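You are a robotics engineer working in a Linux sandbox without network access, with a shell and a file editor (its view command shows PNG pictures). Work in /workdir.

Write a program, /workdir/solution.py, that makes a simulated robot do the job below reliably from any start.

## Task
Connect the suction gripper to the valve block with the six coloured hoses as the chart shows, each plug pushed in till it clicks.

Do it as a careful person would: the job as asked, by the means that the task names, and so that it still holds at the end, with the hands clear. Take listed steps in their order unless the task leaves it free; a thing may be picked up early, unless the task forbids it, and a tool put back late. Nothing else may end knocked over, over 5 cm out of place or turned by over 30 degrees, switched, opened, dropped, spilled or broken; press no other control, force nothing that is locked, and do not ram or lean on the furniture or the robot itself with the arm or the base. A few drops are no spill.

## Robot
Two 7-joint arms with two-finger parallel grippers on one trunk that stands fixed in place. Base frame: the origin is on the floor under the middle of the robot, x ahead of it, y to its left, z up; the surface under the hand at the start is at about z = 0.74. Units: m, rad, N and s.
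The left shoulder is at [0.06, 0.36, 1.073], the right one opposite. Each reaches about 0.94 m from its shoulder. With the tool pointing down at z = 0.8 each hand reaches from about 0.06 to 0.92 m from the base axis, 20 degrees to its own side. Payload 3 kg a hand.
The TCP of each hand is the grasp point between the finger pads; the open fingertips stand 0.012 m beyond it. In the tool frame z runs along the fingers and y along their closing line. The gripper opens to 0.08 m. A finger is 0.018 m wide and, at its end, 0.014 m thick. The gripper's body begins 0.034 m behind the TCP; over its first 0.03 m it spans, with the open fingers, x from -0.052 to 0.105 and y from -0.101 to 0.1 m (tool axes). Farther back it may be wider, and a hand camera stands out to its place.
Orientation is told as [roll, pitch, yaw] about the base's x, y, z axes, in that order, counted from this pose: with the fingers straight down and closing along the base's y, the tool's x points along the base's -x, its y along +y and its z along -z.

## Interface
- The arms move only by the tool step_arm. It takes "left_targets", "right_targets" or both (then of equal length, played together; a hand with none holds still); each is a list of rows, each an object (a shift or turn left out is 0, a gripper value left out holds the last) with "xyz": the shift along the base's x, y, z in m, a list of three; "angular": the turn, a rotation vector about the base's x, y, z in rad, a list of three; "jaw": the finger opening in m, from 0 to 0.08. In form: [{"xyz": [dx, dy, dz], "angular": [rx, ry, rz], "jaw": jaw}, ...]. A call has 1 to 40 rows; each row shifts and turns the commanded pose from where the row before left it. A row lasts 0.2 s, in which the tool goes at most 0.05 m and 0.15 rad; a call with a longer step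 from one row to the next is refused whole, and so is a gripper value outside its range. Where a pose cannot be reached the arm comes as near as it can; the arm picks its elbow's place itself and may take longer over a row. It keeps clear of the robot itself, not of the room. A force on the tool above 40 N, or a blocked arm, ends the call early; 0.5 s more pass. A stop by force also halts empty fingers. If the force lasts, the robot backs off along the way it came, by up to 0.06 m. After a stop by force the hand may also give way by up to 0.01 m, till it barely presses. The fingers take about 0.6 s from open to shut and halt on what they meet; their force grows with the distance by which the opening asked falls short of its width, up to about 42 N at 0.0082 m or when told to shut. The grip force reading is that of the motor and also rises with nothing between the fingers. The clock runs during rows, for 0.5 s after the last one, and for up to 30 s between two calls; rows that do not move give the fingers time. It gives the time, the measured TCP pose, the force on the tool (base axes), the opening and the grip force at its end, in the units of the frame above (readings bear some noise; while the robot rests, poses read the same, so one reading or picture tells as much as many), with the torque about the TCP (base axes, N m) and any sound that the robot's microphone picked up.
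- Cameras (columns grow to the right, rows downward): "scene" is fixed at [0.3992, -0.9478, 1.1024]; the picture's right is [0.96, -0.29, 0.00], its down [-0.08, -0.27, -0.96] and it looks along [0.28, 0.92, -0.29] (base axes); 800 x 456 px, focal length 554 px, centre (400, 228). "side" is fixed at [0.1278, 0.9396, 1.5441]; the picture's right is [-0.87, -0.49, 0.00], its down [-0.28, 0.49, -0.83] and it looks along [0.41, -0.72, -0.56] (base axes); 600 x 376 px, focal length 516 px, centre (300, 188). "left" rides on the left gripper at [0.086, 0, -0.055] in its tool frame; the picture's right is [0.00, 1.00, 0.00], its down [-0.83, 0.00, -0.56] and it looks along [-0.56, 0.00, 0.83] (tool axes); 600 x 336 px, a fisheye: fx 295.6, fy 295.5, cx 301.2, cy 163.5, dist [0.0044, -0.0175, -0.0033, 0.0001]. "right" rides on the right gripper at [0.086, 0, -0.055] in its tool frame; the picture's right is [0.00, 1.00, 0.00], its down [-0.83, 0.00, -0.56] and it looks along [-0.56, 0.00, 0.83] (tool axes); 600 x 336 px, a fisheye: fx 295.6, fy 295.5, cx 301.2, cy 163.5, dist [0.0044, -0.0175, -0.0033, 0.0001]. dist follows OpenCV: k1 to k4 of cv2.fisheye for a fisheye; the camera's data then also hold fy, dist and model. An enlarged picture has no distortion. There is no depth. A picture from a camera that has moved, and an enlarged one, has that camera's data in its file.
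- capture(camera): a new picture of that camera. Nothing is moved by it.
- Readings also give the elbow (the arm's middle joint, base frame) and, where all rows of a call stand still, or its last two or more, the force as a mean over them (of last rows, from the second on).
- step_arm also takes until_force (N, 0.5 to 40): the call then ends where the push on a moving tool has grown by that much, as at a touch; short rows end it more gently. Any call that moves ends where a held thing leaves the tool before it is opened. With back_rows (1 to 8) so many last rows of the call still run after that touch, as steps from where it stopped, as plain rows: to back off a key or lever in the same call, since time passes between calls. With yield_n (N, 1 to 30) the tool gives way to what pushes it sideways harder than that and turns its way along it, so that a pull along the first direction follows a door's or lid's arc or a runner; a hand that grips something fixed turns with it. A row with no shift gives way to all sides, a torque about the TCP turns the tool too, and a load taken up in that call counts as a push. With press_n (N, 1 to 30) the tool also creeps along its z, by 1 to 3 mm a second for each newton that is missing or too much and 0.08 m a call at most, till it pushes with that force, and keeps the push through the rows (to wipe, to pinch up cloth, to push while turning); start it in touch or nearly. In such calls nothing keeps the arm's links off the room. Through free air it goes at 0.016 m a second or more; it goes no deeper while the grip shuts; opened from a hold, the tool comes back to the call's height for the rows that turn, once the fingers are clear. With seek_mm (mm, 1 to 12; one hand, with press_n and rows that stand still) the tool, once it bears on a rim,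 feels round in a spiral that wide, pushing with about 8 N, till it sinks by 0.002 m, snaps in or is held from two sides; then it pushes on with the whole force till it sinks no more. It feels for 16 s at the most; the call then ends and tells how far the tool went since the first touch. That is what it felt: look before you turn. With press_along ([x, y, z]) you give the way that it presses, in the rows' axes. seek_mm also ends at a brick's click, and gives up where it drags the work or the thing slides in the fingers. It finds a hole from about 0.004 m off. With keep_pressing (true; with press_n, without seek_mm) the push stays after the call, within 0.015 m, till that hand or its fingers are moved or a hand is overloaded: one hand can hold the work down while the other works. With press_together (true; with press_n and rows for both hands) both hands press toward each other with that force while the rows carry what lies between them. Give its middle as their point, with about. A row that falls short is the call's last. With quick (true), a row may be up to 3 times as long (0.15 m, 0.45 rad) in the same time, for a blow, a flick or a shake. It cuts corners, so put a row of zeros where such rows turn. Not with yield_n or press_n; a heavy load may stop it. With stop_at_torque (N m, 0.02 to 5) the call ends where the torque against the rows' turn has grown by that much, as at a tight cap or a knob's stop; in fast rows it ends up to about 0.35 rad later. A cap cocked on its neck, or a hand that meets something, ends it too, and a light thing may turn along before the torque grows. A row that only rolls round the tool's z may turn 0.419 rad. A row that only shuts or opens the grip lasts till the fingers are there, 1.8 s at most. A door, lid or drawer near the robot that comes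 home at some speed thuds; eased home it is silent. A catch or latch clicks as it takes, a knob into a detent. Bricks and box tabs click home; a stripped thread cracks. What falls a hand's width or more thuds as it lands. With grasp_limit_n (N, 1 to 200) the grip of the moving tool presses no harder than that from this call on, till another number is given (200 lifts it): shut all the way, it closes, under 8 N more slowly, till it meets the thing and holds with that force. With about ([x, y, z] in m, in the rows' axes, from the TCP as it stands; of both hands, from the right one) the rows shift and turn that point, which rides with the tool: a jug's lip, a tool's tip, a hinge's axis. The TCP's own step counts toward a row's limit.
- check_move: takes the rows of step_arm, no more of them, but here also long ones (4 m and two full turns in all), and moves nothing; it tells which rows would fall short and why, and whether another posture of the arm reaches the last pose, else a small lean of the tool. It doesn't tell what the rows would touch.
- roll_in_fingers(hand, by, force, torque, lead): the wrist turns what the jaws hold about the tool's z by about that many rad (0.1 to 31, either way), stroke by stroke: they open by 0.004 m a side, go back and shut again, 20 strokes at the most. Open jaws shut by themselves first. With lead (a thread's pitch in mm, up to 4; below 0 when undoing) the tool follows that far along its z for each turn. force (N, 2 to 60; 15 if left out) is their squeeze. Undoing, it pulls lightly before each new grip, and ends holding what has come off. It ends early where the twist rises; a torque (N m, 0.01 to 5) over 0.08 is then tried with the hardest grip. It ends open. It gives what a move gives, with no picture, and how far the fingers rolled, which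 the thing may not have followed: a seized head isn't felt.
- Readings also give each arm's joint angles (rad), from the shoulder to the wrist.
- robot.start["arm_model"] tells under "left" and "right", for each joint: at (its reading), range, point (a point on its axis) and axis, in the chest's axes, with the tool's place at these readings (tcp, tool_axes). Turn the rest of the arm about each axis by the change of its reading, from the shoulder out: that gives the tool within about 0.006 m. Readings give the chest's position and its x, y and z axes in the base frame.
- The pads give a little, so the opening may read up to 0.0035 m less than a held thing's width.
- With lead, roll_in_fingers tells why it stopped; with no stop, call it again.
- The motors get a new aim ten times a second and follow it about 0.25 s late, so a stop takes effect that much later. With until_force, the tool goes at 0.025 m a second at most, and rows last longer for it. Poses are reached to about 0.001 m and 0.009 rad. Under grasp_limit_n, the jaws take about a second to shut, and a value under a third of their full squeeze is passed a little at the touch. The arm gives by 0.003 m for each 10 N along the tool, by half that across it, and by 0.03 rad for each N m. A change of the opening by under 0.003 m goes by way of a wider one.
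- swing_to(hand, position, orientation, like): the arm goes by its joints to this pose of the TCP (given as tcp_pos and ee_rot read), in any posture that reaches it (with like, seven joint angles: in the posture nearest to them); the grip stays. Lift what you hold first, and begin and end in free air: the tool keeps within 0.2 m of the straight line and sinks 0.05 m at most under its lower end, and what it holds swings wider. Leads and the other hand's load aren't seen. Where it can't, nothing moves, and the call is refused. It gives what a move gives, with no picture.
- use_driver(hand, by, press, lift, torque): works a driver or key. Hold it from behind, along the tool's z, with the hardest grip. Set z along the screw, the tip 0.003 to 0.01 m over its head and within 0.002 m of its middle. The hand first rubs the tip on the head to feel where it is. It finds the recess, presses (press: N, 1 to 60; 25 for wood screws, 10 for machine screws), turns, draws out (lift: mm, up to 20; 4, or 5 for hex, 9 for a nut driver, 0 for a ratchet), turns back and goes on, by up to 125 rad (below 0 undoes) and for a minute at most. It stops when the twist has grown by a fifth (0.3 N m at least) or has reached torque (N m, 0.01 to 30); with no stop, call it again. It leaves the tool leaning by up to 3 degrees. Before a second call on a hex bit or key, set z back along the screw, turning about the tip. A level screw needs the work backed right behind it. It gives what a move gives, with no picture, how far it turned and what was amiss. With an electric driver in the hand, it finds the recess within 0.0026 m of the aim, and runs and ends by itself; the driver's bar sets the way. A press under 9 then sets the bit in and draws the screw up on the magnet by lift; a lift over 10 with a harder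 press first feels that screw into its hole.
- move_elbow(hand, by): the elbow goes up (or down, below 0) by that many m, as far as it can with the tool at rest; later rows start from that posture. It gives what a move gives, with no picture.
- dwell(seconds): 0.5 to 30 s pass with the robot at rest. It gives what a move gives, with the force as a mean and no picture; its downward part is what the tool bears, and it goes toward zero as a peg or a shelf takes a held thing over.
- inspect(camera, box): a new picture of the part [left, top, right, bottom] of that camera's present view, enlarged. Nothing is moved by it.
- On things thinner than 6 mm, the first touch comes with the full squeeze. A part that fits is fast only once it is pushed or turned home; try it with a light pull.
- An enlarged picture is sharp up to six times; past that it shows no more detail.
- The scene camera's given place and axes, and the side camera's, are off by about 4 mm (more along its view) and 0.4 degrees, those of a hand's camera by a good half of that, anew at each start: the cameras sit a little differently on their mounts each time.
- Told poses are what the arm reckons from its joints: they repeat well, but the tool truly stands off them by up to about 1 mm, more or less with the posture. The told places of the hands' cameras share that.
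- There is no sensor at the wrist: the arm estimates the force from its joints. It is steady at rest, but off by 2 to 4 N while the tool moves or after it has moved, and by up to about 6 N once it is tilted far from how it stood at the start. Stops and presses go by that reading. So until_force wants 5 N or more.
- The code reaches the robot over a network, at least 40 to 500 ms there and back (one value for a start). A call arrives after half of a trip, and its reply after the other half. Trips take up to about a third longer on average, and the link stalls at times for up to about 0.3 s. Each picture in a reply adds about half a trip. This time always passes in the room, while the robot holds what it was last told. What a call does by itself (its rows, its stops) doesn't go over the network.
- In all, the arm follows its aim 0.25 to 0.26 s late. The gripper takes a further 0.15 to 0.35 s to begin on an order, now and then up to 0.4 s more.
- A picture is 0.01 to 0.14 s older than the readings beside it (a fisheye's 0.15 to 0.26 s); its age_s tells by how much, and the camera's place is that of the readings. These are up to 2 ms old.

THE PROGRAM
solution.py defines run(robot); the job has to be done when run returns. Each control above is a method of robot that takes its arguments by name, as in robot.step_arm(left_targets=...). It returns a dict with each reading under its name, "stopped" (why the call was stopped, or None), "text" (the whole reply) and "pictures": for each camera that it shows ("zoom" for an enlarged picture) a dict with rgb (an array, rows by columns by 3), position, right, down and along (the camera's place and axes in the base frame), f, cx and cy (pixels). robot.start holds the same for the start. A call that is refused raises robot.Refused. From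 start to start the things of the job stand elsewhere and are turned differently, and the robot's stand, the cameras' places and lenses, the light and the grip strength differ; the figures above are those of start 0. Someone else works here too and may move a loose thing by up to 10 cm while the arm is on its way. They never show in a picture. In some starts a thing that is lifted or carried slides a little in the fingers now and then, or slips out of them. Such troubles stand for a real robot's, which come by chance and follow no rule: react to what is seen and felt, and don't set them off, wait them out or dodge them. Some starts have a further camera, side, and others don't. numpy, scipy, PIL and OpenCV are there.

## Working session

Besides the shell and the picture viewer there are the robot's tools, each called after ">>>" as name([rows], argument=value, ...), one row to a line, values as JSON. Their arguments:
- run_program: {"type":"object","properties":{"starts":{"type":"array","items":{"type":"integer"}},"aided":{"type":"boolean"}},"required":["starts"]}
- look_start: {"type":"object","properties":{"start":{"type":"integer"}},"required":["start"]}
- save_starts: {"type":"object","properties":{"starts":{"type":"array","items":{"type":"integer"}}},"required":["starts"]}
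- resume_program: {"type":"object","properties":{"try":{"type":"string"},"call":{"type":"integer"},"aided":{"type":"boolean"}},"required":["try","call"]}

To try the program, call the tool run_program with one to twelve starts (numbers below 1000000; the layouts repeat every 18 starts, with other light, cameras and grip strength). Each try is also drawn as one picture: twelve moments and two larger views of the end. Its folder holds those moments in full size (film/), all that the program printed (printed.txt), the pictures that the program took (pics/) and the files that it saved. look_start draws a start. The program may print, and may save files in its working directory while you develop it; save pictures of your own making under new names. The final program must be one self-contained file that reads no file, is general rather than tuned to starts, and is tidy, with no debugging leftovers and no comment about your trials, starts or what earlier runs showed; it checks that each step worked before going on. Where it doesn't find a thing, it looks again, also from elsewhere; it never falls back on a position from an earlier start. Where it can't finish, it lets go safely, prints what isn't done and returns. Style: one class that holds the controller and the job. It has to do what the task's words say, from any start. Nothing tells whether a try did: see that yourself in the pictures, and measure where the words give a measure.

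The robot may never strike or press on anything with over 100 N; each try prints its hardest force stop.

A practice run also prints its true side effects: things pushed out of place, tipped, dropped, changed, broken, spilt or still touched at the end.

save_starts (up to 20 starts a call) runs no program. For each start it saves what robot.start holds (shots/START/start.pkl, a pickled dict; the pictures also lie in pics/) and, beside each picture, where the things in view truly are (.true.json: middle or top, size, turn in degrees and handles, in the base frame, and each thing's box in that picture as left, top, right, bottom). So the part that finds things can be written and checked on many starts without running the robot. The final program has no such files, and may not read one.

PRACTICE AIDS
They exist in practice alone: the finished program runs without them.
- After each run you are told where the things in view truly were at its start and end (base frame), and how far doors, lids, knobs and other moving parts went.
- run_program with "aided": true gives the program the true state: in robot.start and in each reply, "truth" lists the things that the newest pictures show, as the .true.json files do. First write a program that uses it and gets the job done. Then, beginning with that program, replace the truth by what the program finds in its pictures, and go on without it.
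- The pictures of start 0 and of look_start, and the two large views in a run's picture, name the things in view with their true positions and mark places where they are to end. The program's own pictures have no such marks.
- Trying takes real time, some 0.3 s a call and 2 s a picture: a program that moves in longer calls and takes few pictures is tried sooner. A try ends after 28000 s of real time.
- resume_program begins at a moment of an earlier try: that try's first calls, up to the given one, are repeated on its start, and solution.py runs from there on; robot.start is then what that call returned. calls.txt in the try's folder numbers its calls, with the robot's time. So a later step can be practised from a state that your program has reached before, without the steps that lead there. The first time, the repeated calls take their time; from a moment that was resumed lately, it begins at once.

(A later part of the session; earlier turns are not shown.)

```bash
cd /workdir && ls && wc -l src/*.py && cat build.sh
```

```text
__pycache__
build.sh
dev.py
edit.py
exp_head.py
fitchart.py
fitports.py
hl
mkexp.sh
montage.py
offline.py
pics
pushes.py
runs
scn.py
sheet.py
shots
solution.py
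src
src_008
src_010
src_012
src_014
src_017
src_018
start0
t1.py
tcase.py
tplan.py
tvis.py
tvis2.py
v
xlib.py
  213 src/a_geom.py
  458 src/b_vision.py
  269 src/c_plan.py
  541 src/d_job.py
   95 src/z_dev.py
 1576 total
#!/bin/bash
cd /workdir; cat src/a_geom.py src/b_vision.py src/c_plan.py src/d_job.py > solution.py
[ "$1" = dev ] && cat src/z_dev.py >> solution.py
python -m pyflakes solution.py 2>/dev/null || python -m py_compile solution.py
```

```bash
cd /workdir && cat src/d_job.py
```

```text
# ---------------------------------------------------------------------------- the job

class Setback(Exception):
    """A step that did not work out; the job goes on from what is then seen."""


class HoseJob:
    """Moves the robot, and keeps what it has found and done."""

    def __init__(self, robot):
        self.robot = robot
        self.reply = robot.start
        self.heard = ""
        self.pose = {hand: np.zeros(6) for hand in HANDS}
        self.axes = {}
        for hand in HANDS:
            self.take_reading(hand)
        chest, chest_axes = np.array(self.reply["chest position"]), np.array(self.reply["chest axes"])
        shoulders = {hand: chest + self.reply["arm_model"][hand]["point"][0] @ chest_axes for hand in HANDS}
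        self.site = Record(
            shoulders=shoulders,
            rows={},  # by hand: the row of ports on its side
            face=None,  # the x of the blocks' fronts
            middle=None,  # the y between the two blocks
            ports={},  # by hand and colour: the number of the port
            solids=[],  # the blocks and the chart
            seated={},  # by (colour, hand): the plugs that have clicked home
            misses=[])  # the colours and places of grips that failed
        self.camera_error = {}
        self.held = {hand: None for hand in HANDS}
        self.failures = dict.fromkeys(COLOURS, 0)
        self.table_view = None

    # ------------------------------------------------------------------------ moving

    def take_reading(self, hand):
        """Counts further moves of a hand from its measured pose."""
        turn = Rotation.from_euler("xyz", self.reply[hand + "_ee_rot"])
        yaw, pitch, lean = turn.as_euler("ZYX")
        self.axes[hand] = turn.as_matrix() @ TOOL_DOWN
        self.pose[hand] = make_pose(self.reply[hand + "_tcp_pos"], wrap(yaw, self.pose[hand][3]), -pitch, lean)

    def listen(self, reply):
        self.heard += " ".join(line for line in reply["text"].splitlines() if line.startswith("heard"))

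    def row_to(self, hand, pose, jaw):
        axes = tool_axes(pose)
        row = {"xyz": (pose - self.pose[hand])[:3].tolist(),
               "angular": Rotation.from_matrix(axes @ self.axes[hand].T).as_rotvec().tolist()}
        self.pose[hand], self.axes[hand] = pose, axes
        return row if jaw is None else {**row, "jaw": float(jaw)}

    def step(self, rows, **options):
        """Sends rows to the hands; tells whether they got to the end. Raises if a hand lost its hold."""
        try:
            self.reply = self.robot.step_arm(**{hand + "_targets": rows[hand] for hand in rows}, **options)
        except self.robot.Refused as refusal:
            for hand in rows:
                self.take_reading(hand)
            raise Setback(f"a move was refused ({refusal})") from refusal
        self.listen(self.reply)
        arrived = not self.reply["stopped"] and all(
            np.linalg.norm(self.pose[hand][:3] - self.reply[hand + "_tcp_pos"]) < 0.02 for hand in rows)
        if not arrived:
            for hand in rows:
                self.take_reading(hand)
        for hand, grip in self.held.items():
            if grip and self.reply[hand + "_width"] < 0.6 * grip.width:
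                self.held[hand] = None
                self.set_jaw(hand, 0.02)
                raise Setback(f"the {grip.colour} hose slipped from the {hand} hand")
        return arrived

    def follow(self, paths, pace=0.035, jaws=None, **options):
        """Leads hands through their waypoints together, pace m a row, or up to a touch if that is asked."""
        legs = [dict(zip(paths, leg)) for leg in zip(*paths.values())]
        while legs:
            rows, room = {hand: [] for hand in paths}, 40
            while legs:
                spans = np.array([goal - self.pose[hand] for hand, goal in legs[0].items()])
                count = min(39, int(np.ceil(max(np.linalg.norm(spans[:, :3], axis=1).max() / pace,
                                                np.linalg.norm(spans[:, 3:], axis=1).max() / 0.11))))
                room -= count + 1
                if room < 0:
                    break
                for hand, goal in legs.pop(0).items():
                    track = [*np.linspace(self.pose[hand], goal, count + 1)[1:], goal]
                    rows[hand] += [self.row_to(hand, pose, (jaws or {}).get(hand)) for pose in track]
            if not self.step(rows, **options) and "until_force" not in options:
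                raise Setback(f"a move ended early ({self.reply['stopped'] or 'it fell short'})")

    def go(self, hand, *path, jaw=None, **options):
        self.follow({hand: path}, jaws={hand: jaw}, **options)

    def go_exactly(self, hand, pose, **options):
        """Goes to a pose in free air and makes up for what the readings then show to be missing."""
        self.go(hand, pose, **options)
        self.take_reading(hand)
        if np.linalg.norm((self.pose[hand] - pose)[:3]) > 0.001 or np.abs(self.pose[hand] - pose)[3:].max() > 0.015:
            self.go(hand, pose)
        self.pose[hand], self.axes[hand] = pose, tool_axes(pose)

    def set_jaw(self, hand, jaw):
        self.step({hand: [{"jaw": float(jaw)}]})

    def travel(self, targets, **options):
        """Moves hands to these poses over the blocks; an empty hand that is in the way steps aside."""
        for hand in set(HANDS) - set(targets):
            if not self.held[hand] and not hands_apart({**self.pose, **targets}):
                targets = {**targets, hand: self.beside(hand, self.survey_pose(hand), targets[OTHER[hand]])}
        paths = {}
        for hand, target in targets.items():
            start, end = (at_height(pose, max(pose[2], TRAVEL_HEIGHT)) for pose in (self.pose[hand], target))
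            midway = (start + end) / 2
            if any(gap_to(hand_points(pose), self.site.solids) < 0.01 for pose in np.linspace(start, end, 8)):
                midway[0] = min(midway[0], self.site.face - 0.2)
            paths[hand] = [start, midway, end, target]
        self.follow(paths, **options)

    def unwind(self, hand):
        """Brings an arm whose joints have wound up back to its first posture, with the tool where it is."""
        first = self.robot.start[hand + "_joint angles"]
        if np.abs(np.subtract(self.reply[hand + "_joint angles"], first))[[0, 2, 4]].max() > 1.5:
            with contextlib.suppress(self.robot.Refused):
                self.reply = self.robot.swing_to(hand=hand, position=self.reply[hand + "_tcp_pos"],
                                                 orientation=self.reply[hand + "_ee_rot"], like=first)
                self.take_reading(hand)

    def beside(self, hand, pose, other):
        """The pose, moved outward till it is clear of the other hand."""
        while not hands_apart({hand: pose, OTHER[hand]: other}):
            pose = shifted(pose, [0, 0.02 * SIDE[hand], 0])
        return drawn_in(self.site, hand, pose)

    # ------------------------------------------------------------------------ looking

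    def look(self, hand, box=None):
        """A picture from a hand's camera, or an enlarged part of it, with the outlines of both hands."""
        reply = self.robot.inspect(camera=hand, box=box) if box else self.robot.capture(camera=hand)
        self.listen(reply)
        picture = dict(reply["pictures"]["zoom" if box else hand])
        picture["position"] = picture["position"] + self.camera_error[hand] @ CAMERA_AXES @ self.axes[hand].T
        parts = {name: hand_parts(round(self.reply[name + "_width"], 3)) for name in HANDS}
        outlines = {name: [carried(self.pose[name], part) for part in parts[name]] for name in HANDS}
        picture["hands"] = outlines[hand][:2] + outlines[OTHER[hand]]
        return picture

    def survey_pose(self, hand, view=0):
        """Poses to look at the table from: the front, the ends of the blocks, and nearer the blocks."""
        back, out, yaw, tilt = [(0.274, 0.25, 0.0, 0.0), (-0.04, 0.36, -1.9, -0.1), (0.15, 0.42, 0.0, -0.2)][view]
        place = [self.site.face - back, self.site.middle + SIDE[hand] * out, SURVEY_HEIGHT]
        return drawn_in(self.site, hand, make_pose(place, SIDE[hand] * yaw, tilt))

    def look_from(self, poses):
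        """A picture from each of these hands, with its fingers open and out of the way."""
        for hand in list(poses):
            if self.held[OTHER[hand]]:
                poses[hand] = self.beside(hand, poses[hand], self.pose[OTHER[hand]])
        self.travel(poses, jaws=dict.fromkeys(poses, 0.08))
        return {hand: self.look(hand) for hand in poses}

    def map_of(self, pictures, x_span, y_span, step, *details):
        return top_view(pictures, x_span, y_span, step, [box_corners(box) for box in self.site.solids], *details)

    def survey(self, hands, views=(0,)):
        """A map of the table, from the cameras of these hands."""
        pictures = []
        for view in views:
            pictures += self.look_from({hand: self.survey_pose(hand, view) for hand in hands}).values()
            if view == 0:
                for hand in hands:
                    self.unwind(hand)
        face, middle = self.site.face, self.site.middle
        return self.map_of(pictures, (face - 0.38, face + 0.2), (middle - 0.75, middle + 0.75), 0.0015)

    def port_view(self, hand):
        row = self.site.rows[hand]
        return make_pose(np.array([*row[:2], TRAVEL_HEIGHT]) - 0.06 * ahead(row[2]), row[2], 0.2)

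    def find_blocks(self):
        """Finds the port rows, and which of the two blocks is the black suction gripper."""
        site, pictures = self.site, {hand: [self.robot.start["pictures"][hand]] for hand in HANDS}
        self.camera_error = {hand: np.zeros(3) for hand in HANDS}
        site.solids = [make_box(np.zeros(3), np.eye(3), (0.0, 2.0), (-1.0, 1.0), (0.0, TABLE))]
        for x, out in (0.51, 0.25), (0.58, 0.17), (0.46, 0.35):
            far = self.look_from({hand: make_pose([x, SIDE[hand] * out, SURVEY_HEIGHT]) for hand in HANDS})
            site.rows = spot_ports(far.values())
            near = self.look_from({hand: self.port_view(hand) for hand in HANDS})
            fits = {}
            for hand in HANDS:
                pictures[hand] += [far[hand], near[hand]]
                error = camera_error(pictures[hand])
                near[hand]["position"] = near[hand]["position"] + error @ camera_axes(near[hand])
                fits[hand] = (*fit_ports(near[hand], site.rows[hand]), error)
            if min(score for _, score, _ in fits.values()) > 0.3:
                break
        else:
            raise Setback("the two rows of ports were not found")
        for hand in HANDS:
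            site.rows[hand], _, self.camera_error[hand] = fits[hand]
        suction = min(HANDS, key=lambda hand: block_shade(near[hand], site.rows[hand]))
        site.solids = [box for hand in HANDS for box in block_solids(site.rows[hand], hand == suction)]
        site.face = min(row[0] for row in site.rows.values())
        site.middle = np.mean([row[1] for row in site.rows.values()])
        return suction

    def read_chart(self, suction):
        """Reads which two ports each hose joins; suction is the hand on the lettered block's side."""
        site = self.site
        spans = (site.face, site.face + 0.28), (site.middle - 0.36, site.middle + 0.36)
        for back, rise, aside in (0.15, 0.0, 0.0), (0.08, 0.03, 0.05), (0.2, 0.06, -0.06), (0.1, 0.06, -0.1):
            x, z = site.face - back, SURVEY_HEIGHT + rise
            poses = {hand: make_pose([x, site.middle + SIDE[hand] * 0.17, z], tilt=0.4) for hand in HANDS}
            fits = [find_chart(picture, *spans) for picture in self.look_from(poses).values()]
            chart, _, _ = max(fits, key=lambda fit: fit[2])
            column = chart_points(chart, LETTER_COLUMN, BAR_HEIGHTS)
            y = column[:, 1].mean() + aside
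            hand = "left" if y > 0 else "right"
            pose = make_pose([min(x, column[-1, 0] - 0.25), y, z], tilt=0.4)
            picture = self.look_from({hand: drawn_in(site, hand, pose)})[hand]
            chart, colours, clarity = find_chart(picture, *(chart[:2, None] + [[-0.03, 0.03], [-0.04, 0.04]]))
            middle = project(picture, chart_points(chart, LETTER_COLUMN, BAR_HEIGHTS)).mean(0)
            left, top = np.clip(middle - 80, 0, np.array(picture["rgb"].shape[1::-1]) - 161).astype(int).tolist()
            letters, lead = read_letters(self.look(hand, [left, top, left + 160, top + 160]), chart)
            if clarity > 0.3 and lead > 0.08:
                site.solids.append(chart_solid(chart))
                site.ports = {OTHER[suction]: dict(zip(colours, range(6))), suction: dict(zip(colours, letters))}
                return
        raise Setback("the chart could not be read")

    def plugged(self, colour):
        """The hands whose end of a hose is plugged in."""
        return [hand for hand in HANDS if (colour, hand) in self.site.seated]

    def wanting(self, colour):
        """The hands that have neither taken nor plugged in their end of a hose."""
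        return [hand for hand in HANDS if not self.held[hand] and hand not in self.plugged(colour)]

    def loose_ends(self, view, colour):
        """The ends of a hose that is not plugged in, each by the empty hand that is to take it."""
        hands = self.wanting(colour)
        ends = find_ends(view, colour, [self.pose[hand] for hand in HANDS if self.held[hand]])[:len(hands)]
        if len(ends) == 1 and len(hands) == 2:
            ends.append(far_end(colour, ends[0].course))
        return dict(zip(hands, sorted(ends, key=lambda end: -end.place[1])))

    def look_closely(self, hand, grip):
        """The grip as it is best taken, by a picture from just above it; None if there is none near."""
        spans = grip.place[:, None] + [-0.075, 0.075]
        view = self.map_of([self.look(hand)], *spans, 0.0006, TABLE + grip.radius, self.table_view)
        if grip.radius == PLUG_RADIUS:
            plugs = [plug for plug in view.plugs[grip.colour] if distance(plug.middle, grip.place) < 0.04]
            end = hose_end(view, grip.colour, plugs[0], 0.05) if plugs else None
        else:
            end = stretch_near(view, grip.colour, grip.place, grip.heading, grip.slack)
        grips = [near for near in (find_grips(self.site, hand, view, end) if end else [])
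                 if abs(near.pose[3] - grip.pose[3]) < 0.8 and near.cost < grip.cost + 1.1
                 and hands_apart({**self.pose, hand: near.pose})]
        return grips[0] if grips else None

    # ------------------------------------------------------------------------ handling

    def take(self, grips):
        """Takes these grips, without lifting; tells whether all hold. A hand that fails stays empty."""
        places = {hand: grip.place for hand, grip in grips.items()}
        try:
            self.travel({hand: shifted(grip.pose, UP * HOVER) for hand, grip in grips.items()},
                        jaws={hand: grip.jaw for hand, grip in grips.items()})
            for hand, planned in grips.items():
                grip = self.look_closely(hand, planned)
                if grip:
                    places[hand] = grip.place
                    self.close_on(hand, grip, grip.pose)
        finally:
            self.site.misses += [(grips[hand].colour, places[hand]) for hand in grips if not self.held[hand]]
        return all(self.held[hand] for hand in grips)

    def close_on(self, hand, grip, pose):
        """Comes down round a plug or hose and shuts the fingers; backs off unless they hold just that."""
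        self.go(hand, shifted(pose, UP * 0.04), jaw=grip.jaw)
        self.go_exactly(hand, shifted(pose, UP * 0.02), pace=0.02)
        self.go(hand, pose, pace=0.002, until_force=8)
        if self.reply[hand + "_tcp_pos"][2] < pose[2] + 0.003:
            self.set_jaw(hand, 0.0)
            grip.width = self.reply[hand + "_width"]
            if (0.01 if grip.ready else 0.001) < grip.width < 2 * grip.radius + 0.0003:
                grip.pose[2] += self.reply[hand + "_tcp_pos"][2] - pose[2]
                self.held[hand] = grip
                return
            self.set_jaw(hand, grip.jaw)
        self.go(hand, shifted(self.pose[hand], UP * HOVER))

    def let_go(self, hand):
        grip, self.held[hand] = self.held[hand], None
        self.set_jaw(hand, 2 * grip.radius + 0.01)
        self.go(hand, at_height(self.pose[hand], TRAVEL_HEIGHT))

    def lifting_paths(self, hands, height):
        """Waypoints that lift a hose straight up, and then clear of the blocks."""
        raised = {hand: at_height(self.pose[hand], max(self.pose[hand][2], height)) for hand in hands}
        back = [min(0.0, self.site.face - 0.08 - min(pose[0] for pose in raised.values())), 0, 0]
        return {hand: [pose, shifted(pose, back)] for hand, pose in raised.items()}

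    def draw(self, hand, pose):
        """Pulls the held hose along its length, so that its other plug trails over the table."""
        self.go(hand, at_height(self.pose[hand], DRAWING_HEIGHT), pose, pace=0.02)

    def relay(self, hand, view):
        """Lifts the whole of the held hose and lays it in front of the blocks, keeping hold of it."""
        path = plan_relaying(self.site, hand, view, self.held[hand], self.pose[hand])
        if path:
            self.make_way(OTHER[hand])
            self.go(hand, at_height(self.pose[hand], max(self.pose[hand][2], DRAWING_HEIGHT)), *path, pace=0.025)

    def lay_out(self, hand):
        """Lays the hand's end of the hose at a free place, and lets go."""
        site, grip = self.site, self.held[hand]
        if behind_blocks(site, self.pose[hand]) and not self.held[OTHER[hand]]:
            self.relay(hand, self.table_view)
        laying = plan_laying(site, hand, self.table_view, self.held, self.pose[hand])
        if not laying:
            return self.lay_down(hand)
        paths = self.lifting_paths(laying, laying[hand][0][2])
        if len(laying) == 1:
            self.make_way(OTHER[hand])
        self.follow({name: paths[name] + laying[name] for name in laying}, pace=0.025)
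        self.go(hand, at_height(self.pose[hand], grip.pose[2] + 0.003), pace=0.003, until_force=8)
        self.let_go(hand)

    def lay_down(self, hand):
        """Lays the hose down below the hand, or as near as there is room."""
        place = self.held[hand].pose.copy()
        place[[0, 1, 3]] = max(self.pose[hand][0], self.site.face - 0.2), *self.pose[hand][[1, 3]]
        place = drawn_in(self.site, hand, shifted(place, UP * 0.003))
        self.travel({hand: shifted(place, UP * 0.03)}, pace=0.025)
        self.go(hand, place, pace=0.003, until_force=8)
        self.let_go(hand)

    def make_way(self, hand):
        self.travel({hand: drawn_in(self.site, hand, shifted(self.survey_pose(hand), [0, SIDE[hand] * 0.2, 0]))})

    def put_down(self):
        """Empties the hands over the table; a hand that cannot lay its hose down in three goes just opens."""
        for hand in HANDS * 3:
            with contextlib.suppress(Setback):
                if self.held[hand]:
                    free = OTHER[hand] in self.wanting(self.held[hand].colour)
                    (self.lay_out if free else self.lay_down)(hand)
        for hand in HANDS:
            with contextlib.suppress(Setback):
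                if self.held[hand]:
                    self.let_go(hand)

    def carry_to_ports(self, colour):
        """Brings the held plugs in front of their ports, high enough to clear the other plugs."""
        site, hands = self.site, [hand for hand in HANDS if self.held[hand]]
        seats = {hand: seat_pose(site, hand, colour, self.held[hand].pose) for hand in hands}
        before = {hand: at_height(shifted(seat, -STANDOFF * ahead(seat[3])), TRAVEL_HEIGHT - 0.04)
                  for hand, seat in seats.items()}
        if len(hands) == 2:
            before["right"] = self.beside("right", before["right"], before["left"])
        else:
            self.make_way(OTHER[hands[0]])
        self.follow({hand: path + [shifted(before[hand], [-0.02, 0, 0.04]), before[hand]]
                     for hand, path in self.lifting_paths(hands, TRAVEL_HEIGHT).items()}, pace=0.025)

    def push_in(self, hand, colour):
        """Pushes the held plug into its port till it clicks, and lets go."""
        seat = seat_pose(self.site, hand, colour, self.held[hand].pose)
        along = ahead(seat[3])
        before = shifted(seat, -STANDOFF * along)
        self.go(hand, at_height(before, self.pose[hand][2]), shifted(before, UP * 0.02), pace=0.025)
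        clicks = self.heard.count("snap")
        for seek in 6, 11:
            self.go_exactly(hand, before, pace=0.012)
            self.go(hand, shifted(seat, 0.01 * along), pace=0.002, until_force=23)
            if self.heard.count("snap") == clicks:
                self.step({hand: [{}] * 3}, press_n=22, seek_mm=seek, press_along=along.tolist())
                self.take_reading(hand)
            if self.heard.count("snap") == clicks:
                # A plug that is pitched in the fingers finds its hole off height, and jams till it is levelled.
                levelling = 0.009 * np.sign(seat[2] - self.pose[hand][2]) * UP
                self.go(hand, shifted(self.pose[hand], 0.013 * along + levelling), pace=0.0015, until_force=28)
            if self.heard.count("snap") > clicks:
                self.site.seated[colour, hand] = plug_solid(port_of(self.site, hand, colour), seat[3])
                return self.let_go(hand)
            self.go(hand, shifted(self.pose[hand], -((self.pose[hand] - before)[:3] @ along) * along), pace=0.01)
        self.held[hand].ready = False
        raise Setback(f"the {colour} plug in the {hand} hand did not click")

    def pull_out(self, hand, colour):
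        """Takes a plug out of its port again and keeps hold of it, so that its hose can be drawn and laid."""
        del self.site.seated[colour, hand]
        grip, other = port_grip(self.site, hand, colour), OTHER[hand]
        seat = seat_pose(self.site, hand, colour, grip.pose)
        targets = {hand: shifted(seat, UP * HOVER)}
        if self.held[other]:
            targets[other] = self.beside(other, self.pose[other], seat)
        self.travel(targets, jaws={hand: grip.jaw})
        self.close_on(hand, grip, seat)
        if self.held[hand]:
            self.go(hand, shifted(seat, -0.03 * ahead(seat[3])), pace=0.002, until_force=20)
            if distance(self.pose[hand], seat) < 0.02:
                self.let_go(hand)
                raise Setback(f"the {colour} plug does not come out")
            self.go(hand, at_height(self.pose[hand], DRAWING_HEIGHT), pace=0.02)

    def plug_in(self, colour):
        """Pushes in the held plugs, the one with the less certain grip first."""
        self.carry_to_ports(colour)
        for hand in sorted((hand for hand in HANDS if self.held[hand]), key=lambda hand: -self.held[hand].cost):
            self.push_in(hand, colour)
            if self.held[OTHER[hand]]:
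                self.make_way(hand)

    def connect(self, colour, ends):
        """Gets each loose plug of a hose into a hand, and pushes them in.

        While one hand holds its plug, it draws the hose till the other plug lies where it can be taken."""
        view, draws, snags = self.table_view, 0, 0
        for _ in range(MOST_STEPS):
            if colour not in self.unfinished():
                return
            busy = {hand: self.pose[hand] for hand in HANDS if self.held[hand]}
            unready = [hand for hand in busy if not self.held[hand].ready]
            try:
                if not unready and not self.wanting(colour):
                    return self.plug_in(colour)
                if self.plugged(colour):
                    view = None
                    self.pull_out(*self.plugged(colour), colour)
                    continue
                if unready:
                    view = None
                    self.lay_out(unready[0])
                    continue
                if not view:
                    view = self.survey(self.wanting(colour), views=(0, 2) if snags % 2 else (0,))
                    ends = self.loose_ends(view, colour)
                ends = {hand: end for hand, end in ends.items() if hand not in busy}
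                grips = choose_grips(self.site, view, ends, busy)
                goal, cost = None, np.inf
                if busy:
                    (holder, pose), = busy.items()
                    goal, cost = plan_drawing(self.site, holder, view, ends.get(OTHER[holder]), pose)
                if draws < 4 + snags and cost < min((grip.cost for grip in grips.values()), default=np.inf):
                    view, draws = None, draws + 1
                    self.draw(holder, goal)
                elif not grips or not self.take(grips):
                    snags += 1
                    if busy and snags % 3 == 0:
                        self.relay(holder, view)
                    view = None
            except Setback as setback:
                print(f"Trying again: {setback}.")
                view = None
            if snags > (10 if any(self.held.values()) else 4):
                break
        raise Setback(f"the plugs of the {colour} hose could not be got at")

    def bring_in(self, ends):
        """Lays an end that hangs over the edge on the table; tells whether there was one to take."""
        hanging = [(hand, end) for hand, end in ends.items() if overhangs(self.table_view, end)]
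        grips = choose_grips(self.site, self.table_view, dict(hanging[:1]), {})
        if grips and self.take(grips):
            self.lay_out(*grips)
        return bool(grips)

    # ------------------------------------------------------------------------ the whole

    def unfinished(self):
        return [colour for colour in COLOURS if len(self.plugged(colour)) < 2]

    def hose_cost(self, colour, ends):
        """Low for a hose that is easy to take and lies on top, near the blocks or at the table's edge."""
        view = self.table_view
        grips = choose_grips(self.site, view, ends, {})
        if not grips:
            return np.inf
        first = max(ends.values(), key=lambda end: end.trust)
        effort = sum(grips[hand].cost if hand in grips else 1.5 for hand in ends)
        depth = self.site.face - np.percentile(first.course[:, 0], [50, 100]).mean()
        cover = len(lying_on(view, first) & set(self.unfinished()))
        urgency = (4 * (look_up(view, view.inland, first.course).min() < 0.02)
                   + 6 * any(overhangs(view, end) for end in ends.values()))
        return 0.3 * effort + 30 * depth + 0.8 * cover + 2.5 * self.failures[colour] - urgency

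    def next_hose(self):
        """The hose to do next, and its loose ends; looks from more places while some hose is not seen."""
        for views in (0,), (0, 1), (0, 2):
            self.table_view = view = self.survey(HANDS, views)
            half_done = [colour for colour in self.unfinished() if self.plugged(colour)]
            if half_done:
                return half_done[0], {}
            found = {colour: self.loose_ends(view, colour) for colour in self.unfinished()}
            costs = {colour: self.hose_cost(colour, ends) for colour, ends in found.items()}
            colour = min(costs, key=costs.get)
            if costs[colour] < np.inf and (all(found.values()) or len(views) > 1):
                return colour, found[colour]
        self.site.misses.clear()
        raise Setback("no loose hose was found that can be taken")

    def check_ports(self):
        """Looks at all ports, and takes those off the list that don't show their plug pushed home."""
        self.heard = ""
        pictures = self.look_from({hand: self.port_view(hand) for hand in HANDS})
        for hand, picture in pictures.items():
            shown = port_colours(picture, self.site.rows[hand], 0.01)
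            for colour, port in self.site.ports[hand].items():
                if shown[colour][port] < 0.45:
                    self.site.seated.pop((colour, hand), None)

    def run(self):
        patience, rescues = PATIENCE, 0
        while self.unfinished() and patience > 0:
            colour = None
            try:
                if not self.site.ports:
                    self.read_chart(self.find_blocks())
                colour, ends = self.next_hose()
                if rescues < 4 and self.bring_in(ends):
                    rescues += 1
                else:
                    self.connect(colour, ends)
                if not self.unfinished() or "pop" in self.heard:
                    self.check_ports()
            except Setback as setback:
                print(f"Trying again: {setback}.")
                if colour:
                    self.failures[colour] += 1
                self.put_down()
            patience -= 1 if colour else 5
        if self.site.ports:
            with contextlib.suppress(Setback):
                self.travel({hand: self.survey_pose(hand) for hand in HANDS})
        left = self.unfinished()
        print("Not connected: " + ", ".join(left) + "." if left else "All six hoses are connected.")


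def run(robot):
    HoseJob(robot).run()
```

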